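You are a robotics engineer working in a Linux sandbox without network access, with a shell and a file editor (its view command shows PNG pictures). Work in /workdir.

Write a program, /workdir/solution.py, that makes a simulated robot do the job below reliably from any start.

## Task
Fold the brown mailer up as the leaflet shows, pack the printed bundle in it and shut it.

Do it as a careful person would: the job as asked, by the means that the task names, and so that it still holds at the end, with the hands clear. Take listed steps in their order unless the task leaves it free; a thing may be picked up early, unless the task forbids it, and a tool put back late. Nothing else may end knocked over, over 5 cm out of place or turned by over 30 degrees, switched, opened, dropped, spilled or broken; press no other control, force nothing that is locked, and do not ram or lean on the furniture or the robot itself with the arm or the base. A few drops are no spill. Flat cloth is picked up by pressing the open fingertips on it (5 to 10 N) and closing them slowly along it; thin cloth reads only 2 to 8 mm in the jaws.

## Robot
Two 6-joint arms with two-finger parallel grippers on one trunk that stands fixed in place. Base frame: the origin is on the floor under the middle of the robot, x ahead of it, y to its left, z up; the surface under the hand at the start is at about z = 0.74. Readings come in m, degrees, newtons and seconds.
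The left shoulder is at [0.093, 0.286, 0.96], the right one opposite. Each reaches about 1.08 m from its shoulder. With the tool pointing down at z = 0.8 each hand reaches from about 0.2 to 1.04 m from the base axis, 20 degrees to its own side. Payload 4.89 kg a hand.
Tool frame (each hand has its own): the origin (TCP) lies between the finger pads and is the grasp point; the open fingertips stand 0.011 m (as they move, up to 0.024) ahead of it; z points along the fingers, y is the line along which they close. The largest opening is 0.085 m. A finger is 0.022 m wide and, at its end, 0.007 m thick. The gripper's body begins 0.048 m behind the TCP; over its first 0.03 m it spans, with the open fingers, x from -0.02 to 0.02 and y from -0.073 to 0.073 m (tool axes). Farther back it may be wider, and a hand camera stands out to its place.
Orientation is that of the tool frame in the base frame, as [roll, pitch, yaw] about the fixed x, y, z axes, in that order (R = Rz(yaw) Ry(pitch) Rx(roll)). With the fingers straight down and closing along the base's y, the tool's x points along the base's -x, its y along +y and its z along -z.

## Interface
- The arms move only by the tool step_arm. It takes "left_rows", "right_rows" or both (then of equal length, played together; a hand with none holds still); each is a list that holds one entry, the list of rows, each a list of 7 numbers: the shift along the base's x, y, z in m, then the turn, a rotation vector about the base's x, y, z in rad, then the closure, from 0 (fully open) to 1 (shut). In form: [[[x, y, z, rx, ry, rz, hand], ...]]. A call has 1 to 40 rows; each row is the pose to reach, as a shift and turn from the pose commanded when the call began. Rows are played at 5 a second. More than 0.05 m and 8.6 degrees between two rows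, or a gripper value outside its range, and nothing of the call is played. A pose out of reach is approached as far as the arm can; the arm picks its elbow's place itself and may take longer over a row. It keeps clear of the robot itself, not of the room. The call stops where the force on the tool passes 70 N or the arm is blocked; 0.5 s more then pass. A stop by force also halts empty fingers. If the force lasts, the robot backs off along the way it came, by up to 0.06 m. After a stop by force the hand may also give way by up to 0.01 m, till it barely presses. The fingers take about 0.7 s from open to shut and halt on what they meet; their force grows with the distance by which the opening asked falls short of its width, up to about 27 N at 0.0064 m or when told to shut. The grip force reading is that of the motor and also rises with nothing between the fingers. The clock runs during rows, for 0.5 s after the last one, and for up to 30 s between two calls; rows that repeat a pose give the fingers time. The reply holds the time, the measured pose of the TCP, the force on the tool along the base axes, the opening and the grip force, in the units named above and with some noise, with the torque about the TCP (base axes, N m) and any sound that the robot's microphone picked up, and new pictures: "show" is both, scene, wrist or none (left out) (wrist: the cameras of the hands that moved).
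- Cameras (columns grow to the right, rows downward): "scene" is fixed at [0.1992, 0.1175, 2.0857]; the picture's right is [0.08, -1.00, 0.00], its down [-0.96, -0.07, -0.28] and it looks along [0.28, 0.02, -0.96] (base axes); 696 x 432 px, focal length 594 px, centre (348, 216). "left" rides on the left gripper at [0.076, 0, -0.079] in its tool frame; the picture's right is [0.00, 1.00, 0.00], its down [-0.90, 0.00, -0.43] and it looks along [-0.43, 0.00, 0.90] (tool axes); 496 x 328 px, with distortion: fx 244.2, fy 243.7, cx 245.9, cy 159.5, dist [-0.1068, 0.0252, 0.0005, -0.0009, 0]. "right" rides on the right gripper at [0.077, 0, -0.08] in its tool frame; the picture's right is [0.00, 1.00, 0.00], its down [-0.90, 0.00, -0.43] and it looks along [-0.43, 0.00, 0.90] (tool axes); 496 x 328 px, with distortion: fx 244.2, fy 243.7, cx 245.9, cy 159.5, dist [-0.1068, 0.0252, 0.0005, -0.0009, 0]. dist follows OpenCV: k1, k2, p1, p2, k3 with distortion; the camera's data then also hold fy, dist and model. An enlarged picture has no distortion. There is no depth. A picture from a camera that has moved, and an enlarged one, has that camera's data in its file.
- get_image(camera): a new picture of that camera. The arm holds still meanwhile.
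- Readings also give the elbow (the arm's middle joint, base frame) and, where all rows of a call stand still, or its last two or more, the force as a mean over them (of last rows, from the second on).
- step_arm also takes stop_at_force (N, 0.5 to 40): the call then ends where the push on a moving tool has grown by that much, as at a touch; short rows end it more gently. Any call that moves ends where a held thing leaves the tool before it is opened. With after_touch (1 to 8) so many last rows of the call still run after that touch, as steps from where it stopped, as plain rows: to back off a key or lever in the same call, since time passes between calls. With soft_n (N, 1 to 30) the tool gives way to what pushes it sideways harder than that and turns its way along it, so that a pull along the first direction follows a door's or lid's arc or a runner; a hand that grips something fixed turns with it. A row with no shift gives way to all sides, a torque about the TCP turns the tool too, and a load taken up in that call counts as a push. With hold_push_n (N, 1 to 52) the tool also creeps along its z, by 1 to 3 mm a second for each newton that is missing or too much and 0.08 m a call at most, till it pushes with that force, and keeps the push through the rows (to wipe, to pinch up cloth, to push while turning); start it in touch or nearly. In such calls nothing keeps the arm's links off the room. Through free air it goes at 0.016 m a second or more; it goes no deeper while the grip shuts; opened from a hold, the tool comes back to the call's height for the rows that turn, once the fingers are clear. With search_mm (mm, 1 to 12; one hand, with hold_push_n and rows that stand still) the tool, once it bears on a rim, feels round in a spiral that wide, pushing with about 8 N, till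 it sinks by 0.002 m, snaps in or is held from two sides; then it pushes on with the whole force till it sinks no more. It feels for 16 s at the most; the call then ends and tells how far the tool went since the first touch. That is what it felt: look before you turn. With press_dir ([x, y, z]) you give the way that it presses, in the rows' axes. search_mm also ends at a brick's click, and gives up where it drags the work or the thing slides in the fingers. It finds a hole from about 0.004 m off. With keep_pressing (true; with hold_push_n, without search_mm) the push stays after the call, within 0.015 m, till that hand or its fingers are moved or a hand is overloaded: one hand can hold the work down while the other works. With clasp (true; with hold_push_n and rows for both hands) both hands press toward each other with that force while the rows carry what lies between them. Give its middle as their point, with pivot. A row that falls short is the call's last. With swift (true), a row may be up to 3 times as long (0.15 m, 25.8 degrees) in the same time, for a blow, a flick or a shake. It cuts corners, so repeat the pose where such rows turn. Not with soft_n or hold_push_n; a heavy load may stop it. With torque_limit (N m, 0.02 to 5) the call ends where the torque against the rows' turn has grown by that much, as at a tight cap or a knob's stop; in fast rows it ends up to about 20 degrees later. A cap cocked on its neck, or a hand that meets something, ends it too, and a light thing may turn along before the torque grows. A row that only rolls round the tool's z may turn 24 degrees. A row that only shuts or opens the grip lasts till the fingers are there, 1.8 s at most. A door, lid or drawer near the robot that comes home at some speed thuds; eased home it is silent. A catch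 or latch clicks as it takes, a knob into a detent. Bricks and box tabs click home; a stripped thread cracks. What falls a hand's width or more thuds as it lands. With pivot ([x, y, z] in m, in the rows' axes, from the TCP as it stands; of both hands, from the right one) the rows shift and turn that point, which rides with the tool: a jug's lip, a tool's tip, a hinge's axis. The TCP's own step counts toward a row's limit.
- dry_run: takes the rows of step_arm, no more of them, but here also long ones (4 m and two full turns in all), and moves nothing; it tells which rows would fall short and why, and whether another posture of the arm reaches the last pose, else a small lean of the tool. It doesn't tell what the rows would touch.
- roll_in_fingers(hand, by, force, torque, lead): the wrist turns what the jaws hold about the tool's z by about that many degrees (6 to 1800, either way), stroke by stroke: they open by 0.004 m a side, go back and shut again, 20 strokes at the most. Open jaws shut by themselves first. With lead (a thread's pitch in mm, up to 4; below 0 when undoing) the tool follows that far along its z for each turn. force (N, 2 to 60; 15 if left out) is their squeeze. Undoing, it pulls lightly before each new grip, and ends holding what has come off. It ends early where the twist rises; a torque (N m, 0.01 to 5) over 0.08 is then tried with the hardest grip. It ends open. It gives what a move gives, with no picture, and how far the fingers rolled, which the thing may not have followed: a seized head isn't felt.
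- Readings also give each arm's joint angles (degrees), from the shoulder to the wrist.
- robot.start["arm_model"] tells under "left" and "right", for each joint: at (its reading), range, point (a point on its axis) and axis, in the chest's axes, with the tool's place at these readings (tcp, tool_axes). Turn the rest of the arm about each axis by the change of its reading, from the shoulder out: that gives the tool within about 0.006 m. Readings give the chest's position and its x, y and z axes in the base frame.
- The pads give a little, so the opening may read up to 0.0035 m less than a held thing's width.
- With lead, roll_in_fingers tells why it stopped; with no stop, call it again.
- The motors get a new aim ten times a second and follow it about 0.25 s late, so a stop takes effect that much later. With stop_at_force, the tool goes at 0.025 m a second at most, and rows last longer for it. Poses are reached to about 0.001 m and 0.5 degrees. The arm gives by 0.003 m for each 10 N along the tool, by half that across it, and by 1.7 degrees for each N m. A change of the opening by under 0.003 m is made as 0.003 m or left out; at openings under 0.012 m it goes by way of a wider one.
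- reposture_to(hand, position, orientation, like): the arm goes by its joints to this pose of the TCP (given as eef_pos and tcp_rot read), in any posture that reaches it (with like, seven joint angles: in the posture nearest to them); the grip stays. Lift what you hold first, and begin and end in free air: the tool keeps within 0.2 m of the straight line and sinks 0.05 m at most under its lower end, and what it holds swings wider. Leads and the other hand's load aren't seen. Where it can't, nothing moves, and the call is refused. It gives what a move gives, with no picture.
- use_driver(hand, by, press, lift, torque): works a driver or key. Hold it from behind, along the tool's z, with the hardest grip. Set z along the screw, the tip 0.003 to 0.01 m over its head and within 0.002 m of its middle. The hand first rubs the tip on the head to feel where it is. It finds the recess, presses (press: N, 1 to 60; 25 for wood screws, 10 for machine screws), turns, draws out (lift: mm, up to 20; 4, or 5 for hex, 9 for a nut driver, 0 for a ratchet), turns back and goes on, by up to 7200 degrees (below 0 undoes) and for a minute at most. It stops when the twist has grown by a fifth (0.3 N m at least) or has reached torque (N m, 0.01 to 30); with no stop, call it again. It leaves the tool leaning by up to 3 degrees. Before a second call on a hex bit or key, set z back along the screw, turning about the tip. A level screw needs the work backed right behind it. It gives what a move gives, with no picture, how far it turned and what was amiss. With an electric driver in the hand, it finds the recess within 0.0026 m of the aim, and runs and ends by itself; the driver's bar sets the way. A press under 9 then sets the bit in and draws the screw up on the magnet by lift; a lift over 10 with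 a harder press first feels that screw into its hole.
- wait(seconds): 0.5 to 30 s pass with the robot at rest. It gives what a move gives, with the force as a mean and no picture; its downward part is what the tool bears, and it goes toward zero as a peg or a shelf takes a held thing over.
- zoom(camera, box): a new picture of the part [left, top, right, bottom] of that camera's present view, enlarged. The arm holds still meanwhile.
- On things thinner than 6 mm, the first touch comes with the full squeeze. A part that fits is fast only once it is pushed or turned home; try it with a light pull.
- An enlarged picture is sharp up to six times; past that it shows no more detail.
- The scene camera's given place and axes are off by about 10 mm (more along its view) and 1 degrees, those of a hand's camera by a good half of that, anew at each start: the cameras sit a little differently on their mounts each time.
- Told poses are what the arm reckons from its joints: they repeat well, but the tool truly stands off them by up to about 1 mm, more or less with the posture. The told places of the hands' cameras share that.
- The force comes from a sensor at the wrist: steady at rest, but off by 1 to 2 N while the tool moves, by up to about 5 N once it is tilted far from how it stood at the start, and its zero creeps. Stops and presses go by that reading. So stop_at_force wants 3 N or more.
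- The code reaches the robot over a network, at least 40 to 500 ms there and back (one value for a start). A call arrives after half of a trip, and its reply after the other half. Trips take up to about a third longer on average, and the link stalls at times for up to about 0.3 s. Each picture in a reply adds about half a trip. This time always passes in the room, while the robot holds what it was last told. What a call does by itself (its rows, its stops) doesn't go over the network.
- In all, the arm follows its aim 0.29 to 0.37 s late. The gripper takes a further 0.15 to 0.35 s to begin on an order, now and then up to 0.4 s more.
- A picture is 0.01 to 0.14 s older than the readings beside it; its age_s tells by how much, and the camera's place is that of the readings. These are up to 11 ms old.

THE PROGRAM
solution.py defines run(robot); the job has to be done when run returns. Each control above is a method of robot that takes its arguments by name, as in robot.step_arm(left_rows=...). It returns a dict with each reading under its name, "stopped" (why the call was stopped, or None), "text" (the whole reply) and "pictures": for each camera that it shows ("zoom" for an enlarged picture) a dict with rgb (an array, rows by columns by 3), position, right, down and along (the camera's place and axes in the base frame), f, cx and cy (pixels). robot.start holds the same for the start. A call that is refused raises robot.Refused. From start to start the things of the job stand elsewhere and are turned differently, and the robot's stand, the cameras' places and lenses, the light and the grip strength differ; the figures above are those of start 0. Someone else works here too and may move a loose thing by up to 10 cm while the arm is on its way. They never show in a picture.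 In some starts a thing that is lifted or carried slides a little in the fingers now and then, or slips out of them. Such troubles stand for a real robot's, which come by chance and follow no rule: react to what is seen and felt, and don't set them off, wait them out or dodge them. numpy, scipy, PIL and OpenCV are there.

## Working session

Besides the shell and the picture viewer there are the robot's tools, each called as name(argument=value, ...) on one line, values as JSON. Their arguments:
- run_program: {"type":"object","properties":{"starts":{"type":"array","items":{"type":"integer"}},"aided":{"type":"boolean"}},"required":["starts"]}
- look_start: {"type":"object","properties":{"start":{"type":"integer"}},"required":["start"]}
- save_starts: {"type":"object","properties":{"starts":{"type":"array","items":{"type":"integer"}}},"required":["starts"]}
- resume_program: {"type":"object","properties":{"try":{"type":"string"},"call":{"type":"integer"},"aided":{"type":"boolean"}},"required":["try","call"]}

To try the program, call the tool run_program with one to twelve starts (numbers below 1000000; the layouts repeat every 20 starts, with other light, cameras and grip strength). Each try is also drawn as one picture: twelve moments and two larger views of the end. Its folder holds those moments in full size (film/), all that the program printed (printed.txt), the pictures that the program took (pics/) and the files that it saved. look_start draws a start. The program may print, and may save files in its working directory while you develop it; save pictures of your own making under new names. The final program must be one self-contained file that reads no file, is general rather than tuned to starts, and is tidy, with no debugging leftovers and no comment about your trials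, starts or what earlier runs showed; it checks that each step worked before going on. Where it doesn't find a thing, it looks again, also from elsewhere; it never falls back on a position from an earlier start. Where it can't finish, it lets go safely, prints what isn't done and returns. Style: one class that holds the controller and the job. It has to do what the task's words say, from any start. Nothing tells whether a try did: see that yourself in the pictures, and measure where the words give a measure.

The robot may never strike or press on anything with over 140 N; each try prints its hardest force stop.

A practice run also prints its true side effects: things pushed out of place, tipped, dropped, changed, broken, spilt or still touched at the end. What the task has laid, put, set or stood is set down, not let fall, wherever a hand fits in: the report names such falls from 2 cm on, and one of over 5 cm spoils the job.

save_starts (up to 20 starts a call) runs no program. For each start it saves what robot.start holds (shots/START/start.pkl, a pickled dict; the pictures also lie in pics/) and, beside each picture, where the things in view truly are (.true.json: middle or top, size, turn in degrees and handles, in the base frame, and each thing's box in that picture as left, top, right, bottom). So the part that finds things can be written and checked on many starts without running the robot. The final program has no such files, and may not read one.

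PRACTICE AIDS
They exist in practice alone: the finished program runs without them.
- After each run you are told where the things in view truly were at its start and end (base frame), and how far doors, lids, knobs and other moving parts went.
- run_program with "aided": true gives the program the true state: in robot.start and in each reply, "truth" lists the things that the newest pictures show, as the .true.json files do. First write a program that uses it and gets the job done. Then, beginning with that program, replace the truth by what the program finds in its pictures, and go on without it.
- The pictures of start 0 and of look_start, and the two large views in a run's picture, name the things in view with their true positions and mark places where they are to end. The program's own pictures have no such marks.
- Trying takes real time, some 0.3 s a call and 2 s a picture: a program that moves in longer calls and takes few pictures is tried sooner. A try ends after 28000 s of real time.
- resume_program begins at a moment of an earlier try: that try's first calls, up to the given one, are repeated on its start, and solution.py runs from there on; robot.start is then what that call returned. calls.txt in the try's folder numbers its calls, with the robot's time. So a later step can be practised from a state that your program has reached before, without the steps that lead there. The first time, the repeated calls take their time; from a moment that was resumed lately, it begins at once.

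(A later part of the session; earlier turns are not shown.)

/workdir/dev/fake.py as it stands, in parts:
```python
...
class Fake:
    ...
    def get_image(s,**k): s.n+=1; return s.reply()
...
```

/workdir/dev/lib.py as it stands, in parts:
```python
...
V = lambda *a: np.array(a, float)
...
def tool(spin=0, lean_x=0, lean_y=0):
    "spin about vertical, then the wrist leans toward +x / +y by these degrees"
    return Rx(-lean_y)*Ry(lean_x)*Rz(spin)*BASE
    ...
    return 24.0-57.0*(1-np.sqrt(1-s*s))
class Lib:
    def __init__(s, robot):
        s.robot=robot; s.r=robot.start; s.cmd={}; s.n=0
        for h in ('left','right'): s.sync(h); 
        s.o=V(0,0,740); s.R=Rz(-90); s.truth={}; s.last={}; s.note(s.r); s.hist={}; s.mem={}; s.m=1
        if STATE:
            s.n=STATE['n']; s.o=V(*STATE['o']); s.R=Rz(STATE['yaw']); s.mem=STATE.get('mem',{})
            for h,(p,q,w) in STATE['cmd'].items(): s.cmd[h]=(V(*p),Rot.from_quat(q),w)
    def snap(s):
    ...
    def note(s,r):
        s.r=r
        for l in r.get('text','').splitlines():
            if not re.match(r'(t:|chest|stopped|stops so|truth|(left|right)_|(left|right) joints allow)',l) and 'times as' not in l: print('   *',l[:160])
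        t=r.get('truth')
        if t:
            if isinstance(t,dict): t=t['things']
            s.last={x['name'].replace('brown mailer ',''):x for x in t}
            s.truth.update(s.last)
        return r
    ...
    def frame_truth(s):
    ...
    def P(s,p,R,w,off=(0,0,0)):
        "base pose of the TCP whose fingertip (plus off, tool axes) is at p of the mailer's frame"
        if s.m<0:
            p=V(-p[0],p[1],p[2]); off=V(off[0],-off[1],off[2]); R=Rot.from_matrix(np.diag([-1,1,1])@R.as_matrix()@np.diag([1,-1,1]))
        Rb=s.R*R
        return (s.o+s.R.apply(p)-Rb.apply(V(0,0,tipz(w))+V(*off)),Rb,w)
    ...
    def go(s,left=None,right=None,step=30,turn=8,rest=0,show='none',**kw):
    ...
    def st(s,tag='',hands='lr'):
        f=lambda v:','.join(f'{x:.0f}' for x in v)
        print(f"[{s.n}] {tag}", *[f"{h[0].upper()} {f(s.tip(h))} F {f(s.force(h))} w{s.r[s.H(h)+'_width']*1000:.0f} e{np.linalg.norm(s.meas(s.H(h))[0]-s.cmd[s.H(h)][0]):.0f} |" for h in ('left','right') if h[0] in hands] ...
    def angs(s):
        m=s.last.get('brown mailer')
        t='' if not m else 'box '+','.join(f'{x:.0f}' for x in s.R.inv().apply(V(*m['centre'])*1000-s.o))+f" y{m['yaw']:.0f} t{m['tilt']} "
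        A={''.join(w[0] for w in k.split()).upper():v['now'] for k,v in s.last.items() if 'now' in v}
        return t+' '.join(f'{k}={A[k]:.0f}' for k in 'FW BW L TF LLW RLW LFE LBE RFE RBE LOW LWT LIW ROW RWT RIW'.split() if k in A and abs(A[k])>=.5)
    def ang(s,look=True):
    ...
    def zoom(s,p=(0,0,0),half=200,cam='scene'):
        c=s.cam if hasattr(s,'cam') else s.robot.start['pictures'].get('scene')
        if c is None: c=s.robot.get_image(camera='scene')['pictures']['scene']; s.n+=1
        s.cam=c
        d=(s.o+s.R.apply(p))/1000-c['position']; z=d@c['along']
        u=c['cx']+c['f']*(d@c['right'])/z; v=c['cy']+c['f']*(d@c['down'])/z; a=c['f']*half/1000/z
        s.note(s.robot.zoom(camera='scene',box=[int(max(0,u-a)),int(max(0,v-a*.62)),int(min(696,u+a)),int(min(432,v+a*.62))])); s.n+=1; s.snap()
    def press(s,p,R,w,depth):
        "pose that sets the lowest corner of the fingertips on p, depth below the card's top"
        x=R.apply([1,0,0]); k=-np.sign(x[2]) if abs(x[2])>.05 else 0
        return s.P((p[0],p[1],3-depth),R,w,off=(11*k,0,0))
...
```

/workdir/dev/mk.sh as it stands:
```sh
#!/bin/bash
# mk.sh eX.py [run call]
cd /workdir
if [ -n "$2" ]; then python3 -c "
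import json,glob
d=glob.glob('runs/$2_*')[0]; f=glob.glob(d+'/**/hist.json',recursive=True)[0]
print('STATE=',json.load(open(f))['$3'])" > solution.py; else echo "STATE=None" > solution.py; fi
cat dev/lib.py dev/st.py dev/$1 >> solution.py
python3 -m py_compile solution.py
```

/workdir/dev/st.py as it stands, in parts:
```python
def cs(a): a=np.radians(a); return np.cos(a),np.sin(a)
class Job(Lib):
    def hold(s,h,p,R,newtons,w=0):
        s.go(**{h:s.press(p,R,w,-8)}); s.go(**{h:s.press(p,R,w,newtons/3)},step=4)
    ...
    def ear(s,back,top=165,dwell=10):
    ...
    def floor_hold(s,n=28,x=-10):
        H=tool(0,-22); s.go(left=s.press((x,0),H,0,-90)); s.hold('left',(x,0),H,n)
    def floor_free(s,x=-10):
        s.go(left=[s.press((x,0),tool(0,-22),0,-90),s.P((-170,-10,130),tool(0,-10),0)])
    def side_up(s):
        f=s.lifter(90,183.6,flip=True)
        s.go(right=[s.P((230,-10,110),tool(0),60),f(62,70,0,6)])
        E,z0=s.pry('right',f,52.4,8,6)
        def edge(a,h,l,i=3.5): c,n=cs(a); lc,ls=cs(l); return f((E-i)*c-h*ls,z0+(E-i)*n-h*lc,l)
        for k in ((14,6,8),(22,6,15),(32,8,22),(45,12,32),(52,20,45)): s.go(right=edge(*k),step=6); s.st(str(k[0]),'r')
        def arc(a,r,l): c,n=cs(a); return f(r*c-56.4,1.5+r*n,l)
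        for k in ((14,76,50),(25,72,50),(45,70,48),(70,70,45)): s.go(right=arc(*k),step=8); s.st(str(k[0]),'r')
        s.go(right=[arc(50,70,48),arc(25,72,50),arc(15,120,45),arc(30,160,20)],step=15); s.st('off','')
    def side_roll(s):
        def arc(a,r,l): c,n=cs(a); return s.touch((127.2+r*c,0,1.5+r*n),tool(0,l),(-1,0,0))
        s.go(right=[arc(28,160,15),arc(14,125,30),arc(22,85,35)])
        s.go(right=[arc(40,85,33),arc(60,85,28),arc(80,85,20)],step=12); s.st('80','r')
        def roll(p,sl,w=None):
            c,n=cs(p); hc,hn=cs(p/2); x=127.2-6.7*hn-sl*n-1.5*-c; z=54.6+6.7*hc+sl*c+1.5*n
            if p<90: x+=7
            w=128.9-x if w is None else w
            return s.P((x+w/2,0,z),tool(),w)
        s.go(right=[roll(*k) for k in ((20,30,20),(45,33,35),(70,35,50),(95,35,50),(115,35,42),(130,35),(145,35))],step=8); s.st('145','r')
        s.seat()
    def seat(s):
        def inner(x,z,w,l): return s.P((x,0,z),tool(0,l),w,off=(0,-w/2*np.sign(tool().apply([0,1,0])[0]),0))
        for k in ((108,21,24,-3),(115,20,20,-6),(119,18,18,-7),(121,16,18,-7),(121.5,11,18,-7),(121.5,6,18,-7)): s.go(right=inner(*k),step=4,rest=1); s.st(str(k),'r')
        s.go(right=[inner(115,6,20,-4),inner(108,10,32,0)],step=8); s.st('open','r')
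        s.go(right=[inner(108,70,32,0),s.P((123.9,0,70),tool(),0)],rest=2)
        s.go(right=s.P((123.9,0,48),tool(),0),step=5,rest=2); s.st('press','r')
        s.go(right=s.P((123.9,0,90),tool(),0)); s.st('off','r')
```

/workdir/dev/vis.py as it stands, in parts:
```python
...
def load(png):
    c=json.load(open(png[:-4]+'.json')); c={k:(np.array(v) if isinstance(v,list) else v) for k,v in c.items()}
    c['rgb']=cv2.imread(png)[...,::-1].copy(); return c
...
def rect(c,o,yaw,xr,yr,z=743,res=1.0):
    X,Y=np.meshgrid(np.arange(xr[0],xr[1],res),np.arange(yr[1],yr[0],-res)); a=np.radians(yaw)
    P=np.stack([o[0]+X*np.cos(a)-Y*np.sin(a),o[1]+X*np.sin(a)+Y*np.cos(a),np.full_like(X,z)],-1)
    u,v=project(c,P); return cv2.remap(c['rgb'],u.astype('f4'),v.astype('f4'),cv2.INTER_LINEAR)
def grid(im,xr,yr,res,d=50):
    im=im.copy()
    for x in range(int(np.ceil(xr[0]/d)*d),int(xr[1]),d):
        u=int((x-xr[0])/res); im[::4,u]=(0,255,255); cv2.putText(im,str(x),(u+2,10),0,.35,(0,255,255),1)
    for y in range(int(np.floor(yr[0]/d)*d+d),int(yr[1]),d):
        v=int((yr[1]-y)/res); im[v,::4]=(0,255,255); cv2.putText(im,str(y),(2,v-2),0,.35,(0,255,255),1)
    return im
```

View /workdir/dev/a.png

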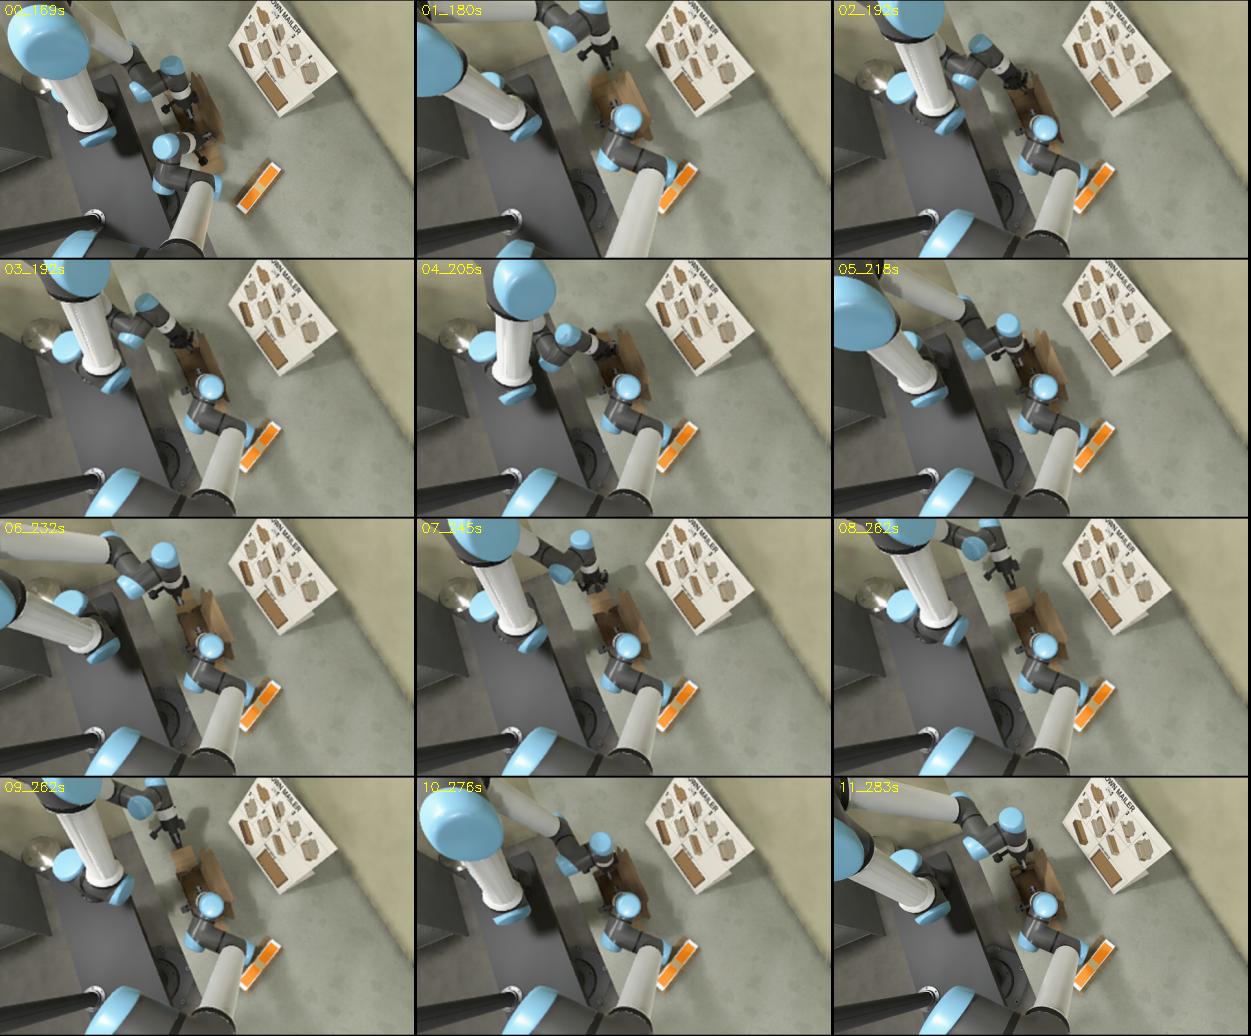

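```bash
cd /workdir && cat > dev/e2.py <<'EOF'
def run(robot):
    s=Job(robot); s.m=-1
    s.note(robot.get_image(camera='left')); s.n+=1
    def inner(x,z,w,l): return s.P((x,0,z),tool(0,l),w,off=(0,-w/2*np.sign(tool().apply([0,1,0])[0]),0))
    s.st('start','r')
    for k in ((100,20,32,-2),(104,16,28,-3),(108,14,24,-4),(112,13,21,-5),(115,12,18,-6),(117,12,18,-6),(119,12,15,-6),(121,12,15,-6),(123,12,15,-6),(123,9,15,-6),(123,6,15,-6)): s.go(right=inner(*k),step=4,rest=1); s.st(str(k),'r')
    s.go(right=inner(115,6,20,-4),step=8,rest=2); s.st('open','r')
EOF
sed -i "s/return t+' '.join(f'{k}={A\[k\]:.0f}' for k in 'FW BW L TF LLW RLW LFE LBE RFE RBE LOW LWT LIW ROW RWT RIW'.split()/return t+' '.join(f'{k}={A[k]:.0f}' for k in s.only.split()/" dev/lib.py
sed -i "s/^class Lib:/class Lib:\n    only='FW BW L TF LLW RLW LFE LBE RFE RBE LOW LWT LIW ROW RWT RIW'/" dev/lib.py
sed -i "s/s=Job(robot); s.m=-1/s=Job(robot); s.m=-1; s.only='FW BW LFE LBE LOW LWT LIW'/" dev/e2.py
dev/mk.sh e2.py 030 92
```

```text
(no output)
```

resume_program(try="030_start4", call=92, aided=true)

```text
start 4: the program crashed; ended at 268 s after 1 calls; force stops 1, the hardest at 70 N; side effects: pk box is still touched; pk box left inner is still touched; picture: runs/031_start4/film.png
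truly, at the start (base frame, m): brown mailer middle [0.452, 0.171, 0.741], turned -97.0 degrees; printed bundle middle [0.529, -0.143, 0.766], turned -156.0 degrees; brown mailer inside top [0.456, 0.17, 0.743], turned -97.0 degrees; bundle board middle [0.529, -0.143, 0.743], turned 114.0 degrees; brown mailer right lid wing middle [0.589, 0.017, 0.741], turned to 0.0 degrees (shut 90.0, open 0.0); brown mailer right back ear middle [0.51, 0.016, 0.741], turned to 0.0 degrees (shut 90.0, open 0.0); brown mailer right inner wall middle [0.425, -0.04, 0.741], turned to 0.0 degrees (shut 90.0, open 0.0); brown mailer right wall top middle [0.429, -0.012, 0.741], turned to 0.0 degrees (shut 90.0, open 0.0); brown mailer right outer wall middle [0.433, 0.018, 0.741], turned to -0.0 degrees (shut 90.0, open 0.0); brown mailer left back ear middle [0.547, 0.306, 0.741], turned to 0.0 degrees (shut 90.0, open 0.0); brown mailer left lid wing middle [0.623, 0.285, 0.741], turned to 0.0 degrees (shut 90.0, open 0.0); brown mailer left outer wall middle [0.472, 0.324, 0.741], turned to -0.0 degrees (shut 90.0, open 0.0); brown mailer left wall top middle [0.476, 0.353, 0.741], turned to 0.0 degrees (shut 90.0, open 0.0); brown mailer left inner wall middle [0.479, 0.382, 0.741], turned to 0.0 degrees (shut 90.0, open 0.0); brown mailer right front ear middle [0.358, 0.036, 0.741], turned to -0.0 degrees (shut 90.0, open 0.0); mailer leaflet middle [0.826, 0.299, 0.873], turned -84.0 degrees
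truly, at the end (base frame, m): brown mailer middle [0.436, 0.212, 0.741], turned -92.0 degrees; printed bundle middle [0.529, -0.143, 0.766], turned -156.0 degrees; brown mailer inside top [0.44, 0.212, 0.743], turned -92.0 degrees; brown mailer left wall top middle [0.439, 0.335, 0.796], turned to 67.5 degrees (shut 90.0, open 0.0); brown mailer left inner wall middle [0.438, 0.318, 0.775], turned to 78.1 degrees (shut 90.0, open 0.0); brown mailer left outer wall middle [0.439, 0.339, 0.768], turned to 91.0 degrees (shut 90.0, open 0.0); brown mailer left front ear middle [0.405, 0.335, 0.77], turned to 96.2 degrees (shut 90.0, open 0.0); brown mailer left back ear middle [0.474, 0.333, 0.77], turned to 96.1 degrees (shut 90.0, open 0.0); brown mailer front wall middle [0.38, 0.214, 0.768], turned to 80.8 degrees (shut 90.0, open 0.0); brown mailer back wall middle [0.492, 0.211, 0.768], turned to 78.6 degrees (shut 90.0, open 0.0); brown mailer left lid wing middle [0.512, 0.345, 0.843], turned to -0.7 degrees (shut 90.0, open 0.0); brown mailer lid middle [0.508, 0.21, 0.842], turned to -0.3 degrees (shut 90.0, open 0.0); brown mailer right back ear middle [0.467, 0.088, 0.771], turned to 89.9 degrees (shut 90.0, open 0.0); brown mailer right outer wall middle [0.431, 0.058, 0.742], turned to 0.1 degrees (shut 90.0, open 0.0); brown mailer right lid wing middle [0.504, 0.075, 0.843], turned to -0.3 degrees (shut 90.0, open 0.0); brown mailer tuck flap middle [0.522, 0.21, 0.914], turned to 0.5 degrees (shut 90.0, open 0.0)
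truly, parts that move: brown mailer right lid wing turns from 90 (shut) to 0 (open) degrees: 0 at the start, -0.3 to 0 on the way, -0.3 at the end; brown mailer right back ear turns from 90 (shut) to 0 (open) degrees: 0 at the start, 0 to 90 on the way, 89.9 at the end; brown mailer right inner wall turns from 90 (shut) to 0 (open) degrees: 0 at the start, 0 to 0 on the way, -0 at the end; brown mailer right wall top turns from 90 (shut) to 0 (open) degrees: 0 at the start, 0 to 0.3 on the way, 0.2 at the end; brown mailer right outer wall turns from 90 (shut) to 0 (open) degrees: -0 at the start, -0 to 0.1 on the way, 0.1 at the end; brown mailer left back ear turns from 90 (shut) to 0 (open) degrees: 0 at the start, -0.6 to 154 on the way, 96.1 at the end; brown mailer left lid wing turns from 90 (shut) to 0 (open) degrees: 0 at the start, -6.8 to 0.2 on the way, -0.7 at the end; brown mailer left outer wall turns from 90 (shut) to 0 (open) degrees: -0 at the start, -0 to 91.3 on the way, 91 at the end
   * taken
Traceback (most recent call last):
  File "solution.py", line 255, in run
    s.st('start','r')
    ~~~~^^^^^^^^^^^^^
  File "solution.py", line 110, in st
    print(f"[{s.n}] {tag}", *[f"{h[0].upper()} {f(s.tip(h))} F {f(s.force(h))} w{s.r[s.H(h)+'_width']*1000:.0f} e{np.linalg.norm(s.meas(s.H(h))[0]-s.cmd[s.H(h)][0]):.0f} |" for h in ('left','right') if h[0] in hands],s.angs())
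                                                  ~~~~~^^^
  File "solution.py", line 64, in tip
    h=s.H(h); p,R=s.meas(h)
                  ~~~~~~^^^
  File "solution.py", line 42, in meas
    return V(*s.r[h+'_eef_pos'])*1000, Rot.from_euler('xyz',s.r[h+'_tcp_rot'],degrees=True)
              ~~~^^^^^^^^^^^^^^
KeyError: 'left_eef_pos'
```

```bash
cd /workdir && sed -i "s/^        s.r=r$/        if 'left_eef_pos' in r: s.r=r/; s/r'(t:|chest|/r'(t:|taken|chest|/" dev/lib.py && dev/mk.sh e2.py 030 92
```

```text
(no output)
```

resume_program(try="030_start4", call=92, aided=true)

```text
start 4: the program ran to its end; ended at 285 s after 13 calls; force stops 0; side effects: pk box is still touched; pk box left inner is still touched; picture: runs/032_start4/film.png
truly, at the start (base frame, m): brown mailer middle [0.452, 0.171, 0.741], turned -97.0 degrees; printed bundle middle [0.529, -0.143, 0.766], turned -156.0 degrees; brown mailer inside top [0.456, 0.17, 0.743], turned -97.0 degrees; bundle board middle [0.529, -0.143, 0.743], turned 114.0 degrees; brown mailer right lid wing middle [0.589, 0.017, 0.741], turned to 0.0 degrees (shut 90.0, open 0.0); brown mailer right back ear middle [0.51, 0.016, 0.741], turned to 0.0 degrees (shut 90.0, open 0.0); brown mailer right inner wall middle [0.425, -0.04, 0.741], turned to 0.0 degrees (shut 90.0, open 0.0); brown mailer right wall top middle [0.429, -0.012, 0.741], turned to 0.0 degrees (shut 90.0, open 0.0); brown mailer right outer wall middle [0.433, 0.018, 0.741], turned to -0.0 degrees (shut 90.0, open 0.0); brown mailer left back ear middle [0.547, 0.306, 0.741], turned to 0.0 degrees (shut 90.0, open 0.0); brown mailer left lid wing middle [0.623, 0.285, 0.741], turned to 0.0 degrees (shut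 90.0, open 0.0); brown mailer left outer wall middle [0.472, 0.324, 0.741], turned to -0.0 degrees (shut 90.0, open 0.0); brown mailer left wall top middle [0.476, 0.353, 0.741], turned to 0.0 degrees (shut 90.0, open 0.0); brown mailer left inner wall middle [0.479, 0.382, 0.741], turned to 0.0 degrees (shut 90.0, open 0.0); brown mailer right front ear middle [0.358, 0.036, 0.741], turned to -0.0 degrees (shut 90.0, open 0.0); mailer leaflet middle [0.826, 0.299, 0.873], turned -84.0 degrees
truly, at the end (base frame, m): brown mailer middle [0.436, 0.214, 0.741], turned -91.0 degrees; printed bundle middle [0.529, -0.143, 0.766], turned -156.0 degrees; brown mailer inside top [0.44, 0.214, 0.743], turned -91.0 degrees; brown mailer left outer wall middle [0.439, 0.342, 0.768], turned to 89.7 degrees (shut 90.0, open 0.0); brown mailer left inner wall middle [0.439, 0.333, 0.772], turned to 112.0 degrees (shut 90.0, open 0.0); brown mailer left wall top middle [0.439, 0.339, 0.796], turned to 61.8 degrees (shut 90.0, open 0.0); brown mailer left front ear middle [0.405, 0.339, 0.77], turned to 89.4 degrees (shut 90.0, open 0.0); brown mailer left back ear middle [0.472, 0.338, 0.77], turned to 89.4 degrees (shut 90.0, open 0.0); brown mailer front wall middle [0.38, 0.216, 0.768], turned to 80.9 degrees (shut 90.0, open 0.0); brown mailer back wall middle [0.491, 0.213, 0.768], turned to 80.8 degrees (shut 90.0, open 0.0); brown mailer left lid wing middle [0.508, 0.348, 0.844], turned to -0.7 degrees (shut 90.0, open 0.0); brown mailer lid middle [0.504, 0.213, 0.843], turned to -0.3 degrees (shut 90.0, open 0.0); brown mailer right back ear middle [0.466, 0.09, 0.77], turned to 89.9 degrees (shut 90.0, open 0.0); brown mailer right outer wall middle [0.432, 0.061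, 0.742], turned to 0.1 degrees (shut 90.0, open 0.0); brown mailer right lid wing middle [0.501, 0.078, 0.844], turned to -0.3 degrees (shut 90.0, open 0.0); brown mailer tuck flap middle [0.516, 0.212, 0.915], turned to 0.4 degrees (shut 90.0, open 0.0)
truly, parts that move: brown mailer right lid wing turns from 90 (shut) to 0 (open) degrees: 0 at the start, -0.3 to 0 on the way, -0.3 at the end; brown mailer right back ear turns from 90 (shut) to 0 (open) degrees: 0 at the start, 0 to 89.9 on the way, 89.9 at the end; brown mailer right inner wall turns from 90 (shut) to 0 (open) degrees: 0 at the start, 0 to 0 on the way, 0 at the end; brown mailer right wall top turns from 90 (shut) to 0 (open) degrees: 0 at the start, 0 to 0 on the way, 0 at the end; brown mailer right outer wall turns from 90 (shut) to 0 (open) degrees: -0 at the start, -0 to 0.1 on the way, 0.1 at the end; brown mailer left back ear turns from 90 (shut) to 0 (open) degrees: 0 at the start, 0 to 96.8 on the way, 89.4 at the end; brown mailer left lid wing turns from 90 (shut) to 0 (open) degrees: 0 at the start, -0.7 to 0 on the way, -0.7 at the end; brown mailer left outer wall turns from 90 (shut) to 0 (open) degrees: -0 at the start, -0 to 91.3 on the way, 89.7 at the end
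[93] start R 113,1,28 F -2,-0,4 w30 e2 | box 2,2,1 y-92 t0 FW=81 BW=79 LFE=96 LBE=96 LOW=91 LWT=68 LIW=78
[94] (100, 20, 32, -2) R 116,1,19 F -2,-1,2 w33 e1 | box 2,2,1 y-92 t0 FW=81 BW=79 LFE=90 LBE=90 LOW=89 LWT=66 LIW=87
[95] (104, 16, 28, -3) R 118,0,16 F -3,0,2 w28 e1 | box 2,2,1 y-92 t0 FW=81 BW=79 LFE=89 LBE=89 LOW=89 LWT=66 LIW=94
[96] (108, 14, 24, -4) R 119,1,14 F -3,-2,2 w25 e1 | box 2,2,1 y-92 t0 FW=81 BW=79 LFE=89 LBE=89 LOW=89 LWT=66 LIW=100
[97] (112, 13, 21, -5) R 121,1,13 F -4,1,2 w21 e2 | box 1,2,1 y-92 t0 FW=81 BW=79 LFE=89 LBE=89 LOW=89 LWT=65 LIW=105
[98] (115, 12, 18, -6) R 123,1,12 F -4,1,1 w18 e2 | box 1,2,1 y-92 t0 FW=81 BW=80 LFE=89 LBE=90 LOW=90 LWT=65 LIW=109
[99] (117, 12, 18, -6) R 125,1,11 F -5,-0,2 w18 e2 | box 1,2,1 y-92 t0 FW=81 BW=80 LFE=90 LBE=90 LOW=90 LWT=66 LIW=112
[100] (119, 12, 15, -6) R 126,0,11 F -4,-0,-0 w16 e2 | box 1,2,1 y-92 t0 FW=81 BW=80 LFE=90 LBE=90 LOW=90 LWT=64 LIW=115
[101] (121, 12, 15, -6) R 127,1,11 F -5,1,1 w16 e2 | box 0,2,1 y-92 t0 FW=81 BW=80 LFE=90 LBE=90 LOW=90 LWT=64 LIW=116
[102] (123, 12, 15, -6) R 128,0,11 F -7,-1,-0 w16 e3 | box 0,2,1 y-91 t0 FW=81 BW=81 LFE=90 LBE=90 LOW=90 LWT=64 LIW=116
[103] (123, 9, 15, -6) R 128,0,10 F -8,-0,4 w16 e2 | box 0,2,1 y-91 t0 FW=81 BW=81 LFE=90 LBE=90 LOW=90 LWT=64 LIW=116
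[104] (123, 6, 15, -6) R 128,0,6 F -8,-0,4 w16 e2 | box 0,2,1 y-91 t0 FW=81 BW=81 LFE=90 LBE=90 LOW=90 LWT=64 LIW=116
[105] open R 125,0,6 F -2,-1,1 w20 e1 | box 0,2,1 y-91 t0 FW=81 BW=81 LFE=89 LBE=89 LOW=90 LWT=62 LIW=112
```

```bash
cd /workdir && python3 - <<'EOF'
s=open('/workdir/dev/st.py').read()
a=s.index("    def seat(s):")
s=s[:a]+'''    def seat(s):
        def inner(x,z,w,l): return s.P((x,0,z),tool(0,l),w,off=(0,-w/2*np.sign(tool().apply([0,1,0])[0]),0))
        s.go(right=[inner(*k) for k in ((100,20,32,-2),(108,16,24,-4))],step=5); s.st('165','r')
        s.go(right=[inner(*k) for k in ((115,15,18,-6),(119,14,15,-6),(124,14,15,-6))],step=3,rest=1); s.st('in','r')
        s.go(right=inner(124,5,15,-6),step=3,rest=1); s.st('down','r')
        s.go(right=[inner(115,5,20,-4),inner(108,8,32,0)],step=8); s.st('open','r')
        s.go(right=[inner(108,70,32,0),s.P((123.9,0,70),tool(),0)],rest=2); s.st('up','r')
        s.go(right=s.P((123.9,0,48),tool(),0),step=5,rest=2); s.st('press','r')
        s.go(right=s.P((123.9,0,90),tool(),0)); s.st('off','r')
    def nudge(s):
        R=tool(0,15)
        s.go(right=[s.P((90,-90,130),R,0),s.P((90,-85,42),R,0)])
        s.go(right=s.P((90,-60,42),R,0),step=6,rest=1); s.st('front','r')
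        s.go(right=[s.P((90,-85,42),R,0),s.P((130,-85,130),R,0),s.P((200,0,230),R,0),s.P((170,125,230),R,0),s.P((80,125,180),R,0)])
        s.go(right=s.P((80,52,180),R,0),step=10,rest=1); s.st('back','r')
        s.go(right=[s.P((80,110,180),R,0),s.P((170,110,230),R,0),s.P((220,0,200),R,0)]); s.st('off','')
'''
s=s.replace("s.go(right=[arc(40,85,33),arc(60,85,28),arc(80,85,20)],step=12)","s.go(right=[arc(40,85,33),arc(60,85,28),arc(80,85,20)],step=12,show='wrist')")
open('/workdir/dev/st.py','w').write(s)
EOF
cat > dev/e2.py <<'EOF'
def run(robot):
    s=Job(robot); s.only='FW BW RFE RBE ROW RWT RIW'
    for y in (5,10,20,30,45,60,75): s.go(left=s.press((-10,y),tool(0,-22),0,4),step=8); s.st('slid','l')
    s.frame_truth(); s.go(left=s.press((-10,0),tool(0,-22),0,-5)); s.frame_truth(); s.hold('left',(-10,0),tool(0,-22),28)
    s.nudge(); s.side_up(); s.side_roll()
EOF
sed -i "s/for k in ((14,6,8),(22,6,15),(32,8,22),(45,12,32),(52,20,45)): s.go(right=edge(\*k),step=6); s.st(str(k\[0\]),'r')/s.go(right=[edge(*k) for k in ((14,6,8),(22,6,15),(32,8,22),(45,12,32),(52,20,45))],step=6); s.st('52','r')/; s/for k in ((14,76,50),(25,72,50),(45,70,48),(70,70,45)): s.go(right=arc(\*k),step=8); s.st(str(k\[0\]),'r')/s.go(right=[arc(*k) for k in ((14,76,50),(25,72,50),(45,70,48),(70,70,45))],step=8); s.st('70','r')/" dev/st.py
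dev/mk.sh e2.py 024 55;  python3 dev/fake.py 475,218
```

```text
== 475,218 35 calls 68 s
call 1 ['run', '<module>']: left j3 17
call 2 ['run', '<module>']: left j3 18
```

resume_program(try="024_start4", call=55, aided=true)

```text
start 4: the program ran to its end; ended at 246 s after 36 calls; force stops 0; side effects: pk box is still touched; picture: runs/033_start4/film.png
truly, at the start (base frame, m): brown mailer middle [0.452, 0.171, 0.741], turned -97.0 degrees; printed bundle middle [0.529, -0.143, 0.766], turned -156.0 degrees; brown mailer inside top [0.456, 0.17, 0.743], turned -97.0 degrees; bundle board middle [0.529, -0.143, 0.743], turned 114.0 degrees; brown mailer right lid wing middle [0.589, 0.017, 0.741], turned to 0.0 degrees (shut 90.0, open 0.0); brown mailer right back ear middle [0.51, 0.016, 0.741], turned to 0.0 degrees (shut 90.0, open 0.0); brown mailer right inner wall middle [0.425, -0.04, 0.741], turned to 0.0 degrees (shut 90.0, open 0.0); brown mailer right wall top middle [0.429, -0.012, 0.741], turned to 0.0 degrees (shut 90.0, open 0.0); brown mailer right outer wall middle [0.433, 0.018, 0.741], turned to -0.0 degrees (shut 90.0, open 0.0); brown mailer left back ear middle [0.547, 0.306, 0.741], turned to 0.0 degrees (shut 90.0, open 0.0); brown mailer left lid wing middle [0.623, 0.285, 0.741], turned to 0.0 degrees (shut 90.0, open 0.0); brown mailer left outer wall middle [0.472, 0.324, 0.741], turned to -0.0 degrees (shut 90.0, open 0.0); brown mailer left wall top middle [0.476, 0.353, 0.741], turned to 0.0 degrees (shut 90.0, open 0.0); brown mailer left inner wall middle [0.479, 0.382, 0.741], turned to 0.0 degrees (shut 90.0, open 0.0); brown mailer right front ear middle [0.358, 0.036, 0.741], turned to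 -0.0 degrees (shut 90.0, open 0.0); mailer leaflet middle [0.826, 0.299, 0.873], turned -84.0 degrees
truly, at the end (base frame, m): brown mailer middle [0.468, 0.208, 0.741], turned -91.0 degrees; printed bundle middle [0.529, -0.143, 0.766], turned -156.0 degrees; brown mailer inside top [0.472, 0.208, 0.743], turned -91.0 degrees; brown mailer front wall middle [0.415, 0.209, 0.768], turned to 88.3 degrees (shut 90.0, open 0.0); brown mailer right lid wing middle [0.519, 0.072, 0.845], turned to -0.3 degrees (shut 90.0, open 0.0); brown mailer back wall middle [0.52, 0.207, 0.768], turned to 88.2 degrees (shut 90.0, open 0.0); brown mailer right wall top middle [0.465, 0.083, 0.794], turned to 92.9 degrees (shut 90.0, open 0.0); brown mailer right inner wall middle [0.466, 0.087, 0.768], turned to 86.4 degrees (shut 90.0, open 0.0); brown mailer right outer wall middle [0.465, 0.08, 0.768], turned to 89.5 degrees (shut 90.0, open 0.0); brown mailer right front ear middle [0.436, 0.084, 0.767], turned to 89.4 degrees (shut 90.0, open 0.0); brown mailer right back ear middle [0.495, 0.083, 0.767], turned to 89.4 degrees (shut 90.0, open 0.0); brown mailer lid middle [0.522, 0.207, 0.844], turned to 1.0 degrees (shut 90.0, open 0.0); brown mailer left outer wall middle [0.471, 0.362, 0.742], turned to 0.0 degrees (shut 90.0, open 0.0); brown mailer left front ear middle [0.415, 0.355, 0.766], turned to -9.5 degrees (shut 90.0, open 0.0); brown mailer tuck flap middle [0.522, 0.207, 0.917], turned to 1.4 degrees (shut 90.0, open 0.0); brown mailer left lid wing middle [0.524, 0.342, 0.845], turned to 0.2 degrees (shut 90.0, open 0.0)
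truly, parts that move: brown mailer right lid wing turns from 90 (shut) to 0 (open) degrees: 0 at the start, -0.3 to 0 on the way, -0.3 at the end; brown mailer right back ear turns from 90 (shut) to 0 (open) degrees: 0 at the start, 0 to 90 on the way, 89.4 at the end; brown mailer right inner wall turns from 90 (shut) to 0 (open) degrees: 0 at the start, 0 to 101 on the way, 86.4 at the end; brown mailer right wall top turns from 90 (shut) to 0 (open) degrees: 0 at the start, 0 to 93 on the way, 92.9 at the end; brown mailer right outer wall turns from 90 (shut) to 0 (open) degrees: -0 at the start, -0 to 90.3 on the way, 89.5 at the end; brown mailer left back ear turns from 90 (shut) to 0 (open) degrees: 0 at the start, -0.6 to 0 on the way, -0.6 at the end; brown mailer left lid wing turns from 90 (shut) to 0 (open) degrees: 0 at the start, 0 to 0.2 on the way, 0.2 at the end; brown mailer left outer wall turns from 90 (shut) to 0 (open) degrees: -0 at the start, -0 to 0.1 on the way, 0 at the end
[56] slid L -11,4,3 F -4,-5,18 w0 e4 | box -0,4,1 y-90 t0 FW=82 BW=79 RFE=78 RBE=90
[57] slid L -11,9,3 F -0,-4,15 w0 e4 | box -0,8,1 y-90 t0 FW=82 BW=79 RFE=78 RBE=90
[58] slid L -10,19,3 F -0,-3,13 w0 e4 | box 1,18,1 y-90 t0 FW=82 BW=79 RFE=78 RBE=90
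[59] slid L -10,29,3 F -1,-3,13 w0 e4 | box 2,27,1 y-90 t0 FW=82 BW=78 RFE=78 RBE=90
[60] slid L -10,44,3 F 1,-2,10 w0 e4 | box 3,41,1 y-90 t0 FW=82 BW=78 RFE=78 RBE=90
[61] slid L -11,58,4 F -2,-4,16 w0 e5 | box 3,54,1 y-91 t0 FW=82 BW=78 RFE=78 RBE=90
[62] slid L -10,74,3 F -2,-4,16 w0 e4 | box 4,68,1 y-91 t0 FW=82 BW=77 RFE=78 RBE=90
frame [467.4 210.4 740. ] -90.66
frame [466.6 209.6 740. ] -90.66
[67] front R 90,-61,43 F 1,-4,2 w0 e2 | box -0,0,1 y-91 t0 FW=93 BW=77 RFE=78 RBE=90
[69] back R 80,54,181 F 0,7,-0 w0 e2 | box -0,0,1 y-91 t0 FW=86 BW=87 RFE=79 RBE=90
[70] off box -0,0,1 y-91 t0 FW=86 BW=84 RFE=79 RBE=90
[74] edge 53.0 z 0.8 R 251,1,1 F 11,-1,1 w60 e3 | box -0,0,1 y-91 t0 FW=86 BW=84 RFE=79 RBE=90
[76] A up L -11,0,3 F -3,-4,29 w0 e9 | R 250,1,4 F 10,-0,0 w60 e2 | box -1,0,1 y-91 t0 FW=86 BW=84 RFE=79 RBE=90 ROW=2 RWT=2 RIW=1
[77] both R 247,0,2 F 11,-1,0 w60 e2 | box -1,0,1 y-91 t0 FW=86 BW=84 RFE=79 RBE=90 ROW=2 RWT=2 RIW=2
[78] 52 R 208,1,18 F 4,-0,1 w60 e1 | box -3,0,1 y-91 t0 FW=86 BW=84 RFE=79 RBE=90 ROW=16 RWT=11 RIW=10
[79] 70 R 158,0,60 F 3,0,0 w60 e1 | box -3,0,1 y-91 t0 FW=85 BW=84 RFE=86 RBE=90 ROW=68 RWT=3 RIW=2
[80] off box -3,0,1 y-91 t0 FW=85 BW=84 RFE=86 RBE=90 ROW=31 RWT=2 RIW=2
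[82] 80 R 149,1,84 F 2,0,0 w0 e1 | box -3,0,1 y-91 t0 FW=85 BW=84 RFE=87 RBE=90 ROW=77 RWT=5 RIW=5
[83] 145 R 113,1,30 F -1,-0,3 w29 e2 | box -3,1,1 y-91 t0 FW=85 BW=84 RFE=93 RBE=90 ROW=90 RWT=92 RIW=50
[84] 165 R 117,1,19 F -6,-1,4 w25 e3 | box -3,1,1 y-91 t0 FW=85 BW=84 RFE=89 RBE=89 ROW=89 RWT=93 RIW=68
  (let go in row 6 )
[86] in R 129,1,16 F -4,0,2 w14 e3 | box 2,1,1 y-91 t0 FW=84 BW=84 RFE=89 RBE=89 ROW=90 RWT=80 RIW=101
   * heard: click
[87] down R 129,1,8 F -6,-0,4 w14 e4 | box 2,1,1 y-91 t0 FW=87 BW=87 RFE=89 RBE=89 ROW=90 RWT=82 RIW=99
[88] open R 124,-0,9 F 0,-0,0 w32 e1 | box 2,1,1 y-91 t0 FW=88 BW=88 RFE=89 RBE=89 ROW=90 RWT=82 RIW=98
[89] up R 124,0,70 F 1,-0,-1 w0 e0 | box 2,1,1 y-91 t0 FW=88 BW=88 RFE=89 RBE=89 ROW=90 RWT=82 RIW=98
[90] press R 122,0,55 F 1,-2,15 w0 e8 | box 2,1,1 y-91 t0 FW=88 BW=88 RFE=90 RBE=90 ROW=90 RWT=93 RIW=86
[91] off R 124,-0,90 F 0,-0,0 w0 e1 | box 2,1,1 y-91 t0 FW=88 BW=88 RFE=89 RBE=89 ROW=90 RWT=93 RIW=86
```

```bash
cd /workdir
ls runs/00[2-6]*/pics | head -40; cat dev/geom.py | head -30
```

```text
runs/002_start0/pics:
000_left.json
000_left.png
000_right.json
000_right.png
000_scene.json
000_scene.png
001_zoom.json
001_zoom.png
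002_zoom.json
002_zoom.png
003_zoom.json
003_zoom.png
004_zoom.json
004_zoom.png
005_zoom.json
005_zoom.png
006_zoom.json
006_zoom.png
007_zoom.json
007_zoom.png

runs/003_start4/pics:
000_left.json
000_left.png
000_right.json
000_right.png
000_scene.json
000_scene.png
035_left.json
035_left.png
035_right.json
035_right.png
035_scene.json
035_scene.png
036_zoom.json
036_zoom.png

runs/004_start4/pics:
036_left.json
import json, numpy as np, collections, pickle
acc=collections.defaultdict(lambda: collections.defaultdict(list))
for s in range(20):
    T=json.load(open(f'shots/{s}/pics/000_scene.true.json'))['things']
    D={t['name']:t for t in T}
    m=D['brown mailer']; c=np.array(m['centre'])
    a=np.array(D['brown mailer left inner wall']['centre']) if 'brown mailer left inner wall' in D else None
    if a is None or 'brown mailer right inner wall' not in D: continue
    b=np.array(D['brown mailer right inner wall']['centre'])
    yaw=np.arctan2(*(b-a)[[1,0]])
    R=np.array([[np.cos(yaw),-np.sin(yaw),0],[np.sin(yaw),np.cos(yaw),0],[0,0,1]])
    c=(a+b+c)/3
    for t in T:
        if 'mailer' in t['name'] and 'leaflet' not in t['name']:
            for k in ('centre','pivot','top'):
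                if k in t: acc[t['name']][k].append(R.T@(np.array(t[k])-c))
            if 'handles' in t: acc[t['name']]['h'].append(R.T@(np.array(t['handles'][0])-c))
            if 'axis' in t: acc[t['name']]['axis'].append(R.T@np.array(t['axis'])/1000)
    l=D.get('mailer leaflet')
    st=pickle.load(open(f'shots/{s}/start.pkl','rb'))
    print(s,round(np.degrees(yaw),1),c.round(3),l and ({k:v for k,v in l.items() if k not in('name','box')}, (R.T@(np.array(l['centre'])-c)).round(3)), st['left_eef_pos'],st['right_eef_pos'],st['chest position'],st['pictures']['scene']['position'])
for n in sorted(acc):
    print(n.ljust(32),{k:(np.mean(v,0)*1000).round(1).tolist() for k,v in acc[n].items()},len(acc[n]['centre']))
```

```bash
cd /workdir && cat > /tmp/r.py <<'EOF'
import sys; sys.path.insert(0,'dev')
from vis import *
fs=sorted(glob.glob('runs/002_start0/pics/*zoom.png'))
xr=(-10,250); yr=(-115,260); res=.4
best=None
for f in fs:
    c=load(f); im=rect(c,(491,186),-111,xr,yr,res=res); cov=(im.sum(2)>0).mean(); print(f,c['f'],round(cov,2))
    if best is None or cov*c['f']**.3>best[0]: best=(cov*c['f']**.3,im)
im=np.clip(best[1]*1.5,0,255).astype('uint8')
cv2.imwrite('dev/a.png',grid(im,xr,yr,res,25)[...,::-1])
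EOF
python3 /tmp/r.py
```

```text
runs/002_start0/pics/001_zoom.png 1602.3 0.0
runs/002_start0/pics/002_zoom.png 3418.3 0.0
runs/002_start0/pics/003_zoom.png 3418.3 0.0
runs/002_start0/pics/004_zoom.png 2848.6 0.0
runs/002_start0/pics/005_zoom.png 2848.6 0.0
runs/002_start0/pics/006_zoom.png 1349.3 0.98
runs/002_start0/pics/007_zoom.png 2563.7 0.34
```

View /workdir/dev/a.png

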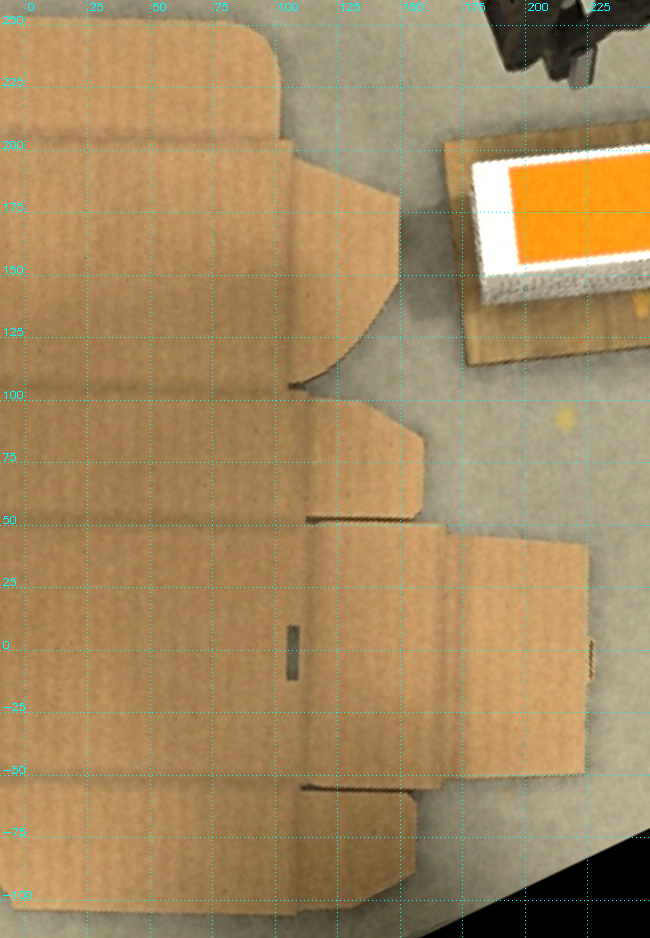

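```bash
cd /workdir
cat >> dev/st.py <<'EOF'
    def pack(s,roll=10,yb=-2):
        b=s.truth['printed bundle']; c=s.R.inv().apply(V(*b['centre'])*1000-s.o); yaw=s.R.as_euler('xyz',degrees=True)[2]
        G=tool((b['yaw']-yaw+90+5)%180-5)
        s.go(right=[s.P((200,-10,170),tool(45),70),s.P((c[0],c[1],120),G,70),s.P((c[0],c[1],60),G,70)],show='wrist')
        s.go(right=s.P((c[0],c[1],26),G,70),step=12); s.go(right=s.P((c[0],c[1],26),G,40)); s.go(right=(*s.cmd['right'][:2],0),rest=2); s.st('grip','r')
        w=s.r['right_width']*1000
        def at(p,R): return (s.P(p,R,w)[0],s.R*R,0)
        s.go(right=at((c[0],c[1],130),G),step=15); s.st('lifted','r')
        R=tool(90,0,-roll); z=3+20*cs(roll)[0]+22*cs(roll)[1]
        s.go(right=[at((160,-30,130),tool(90)),at((0,-20,120),R),at((0,yb,85),R)],step=20,show='wrist'); s.st('over','r')
        s.go(right=at((0,yb,z+5),R),step=8); s.go(right=at((0,yb,z-1),R),step=3,rest=1); s.st('down','r')
        p,Q,_=s.cmd['right']; s.go(right=(p,Q,w+8),rest=3); s.st('open','r')
        s.go(right=[s.P((0,yb-8,70),R,w+8),s.P((0,yb-30,130),R,w+8)],step=12,show='wrist'); s.st('out','r')
        print(s.R.inv().apply(V(*s.truth['printed bundle']['centre'])*1000-s.o),s.truth['printed bundle']['yaw'])
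EOF
cat > dev/e2.py <<'EOF'
def run(robot):
    s=Job(robot); s.only='FW BW L LFE LBE LOW LWT LIW'; s.truth['printed bundle']=dict(centre=[.529,-.143,.766],yaw=-156)
    s.floor_free(); s.frame_truth(); s.m=-1
    s.floor_hold(); s.frame_truth(); s.ear(True); s.ear(False)
    s.side_up(); s.side_roll(); s.floor_free(); s.go(right=s.P((280,0,200),tool(),0)); s.m=1
    s.frame_truth(); s.pack()
EOF
dev/mk.sh e2.py 033 91;  python3 dev/fake.py 467,209
```

```text
== 467,209 48 calls 121 s
call 7 ['ear', 'run']: left j3 13
call 8 ['ear', 'run']: left j3 10
call 10 ['ear', 'run']: left j3 10
call 11 ['ear', 'run']: left j3 13
call 12 ['ear', 'run']: left j3 14
call 13 ['ear', 'run']: left j3 15
```

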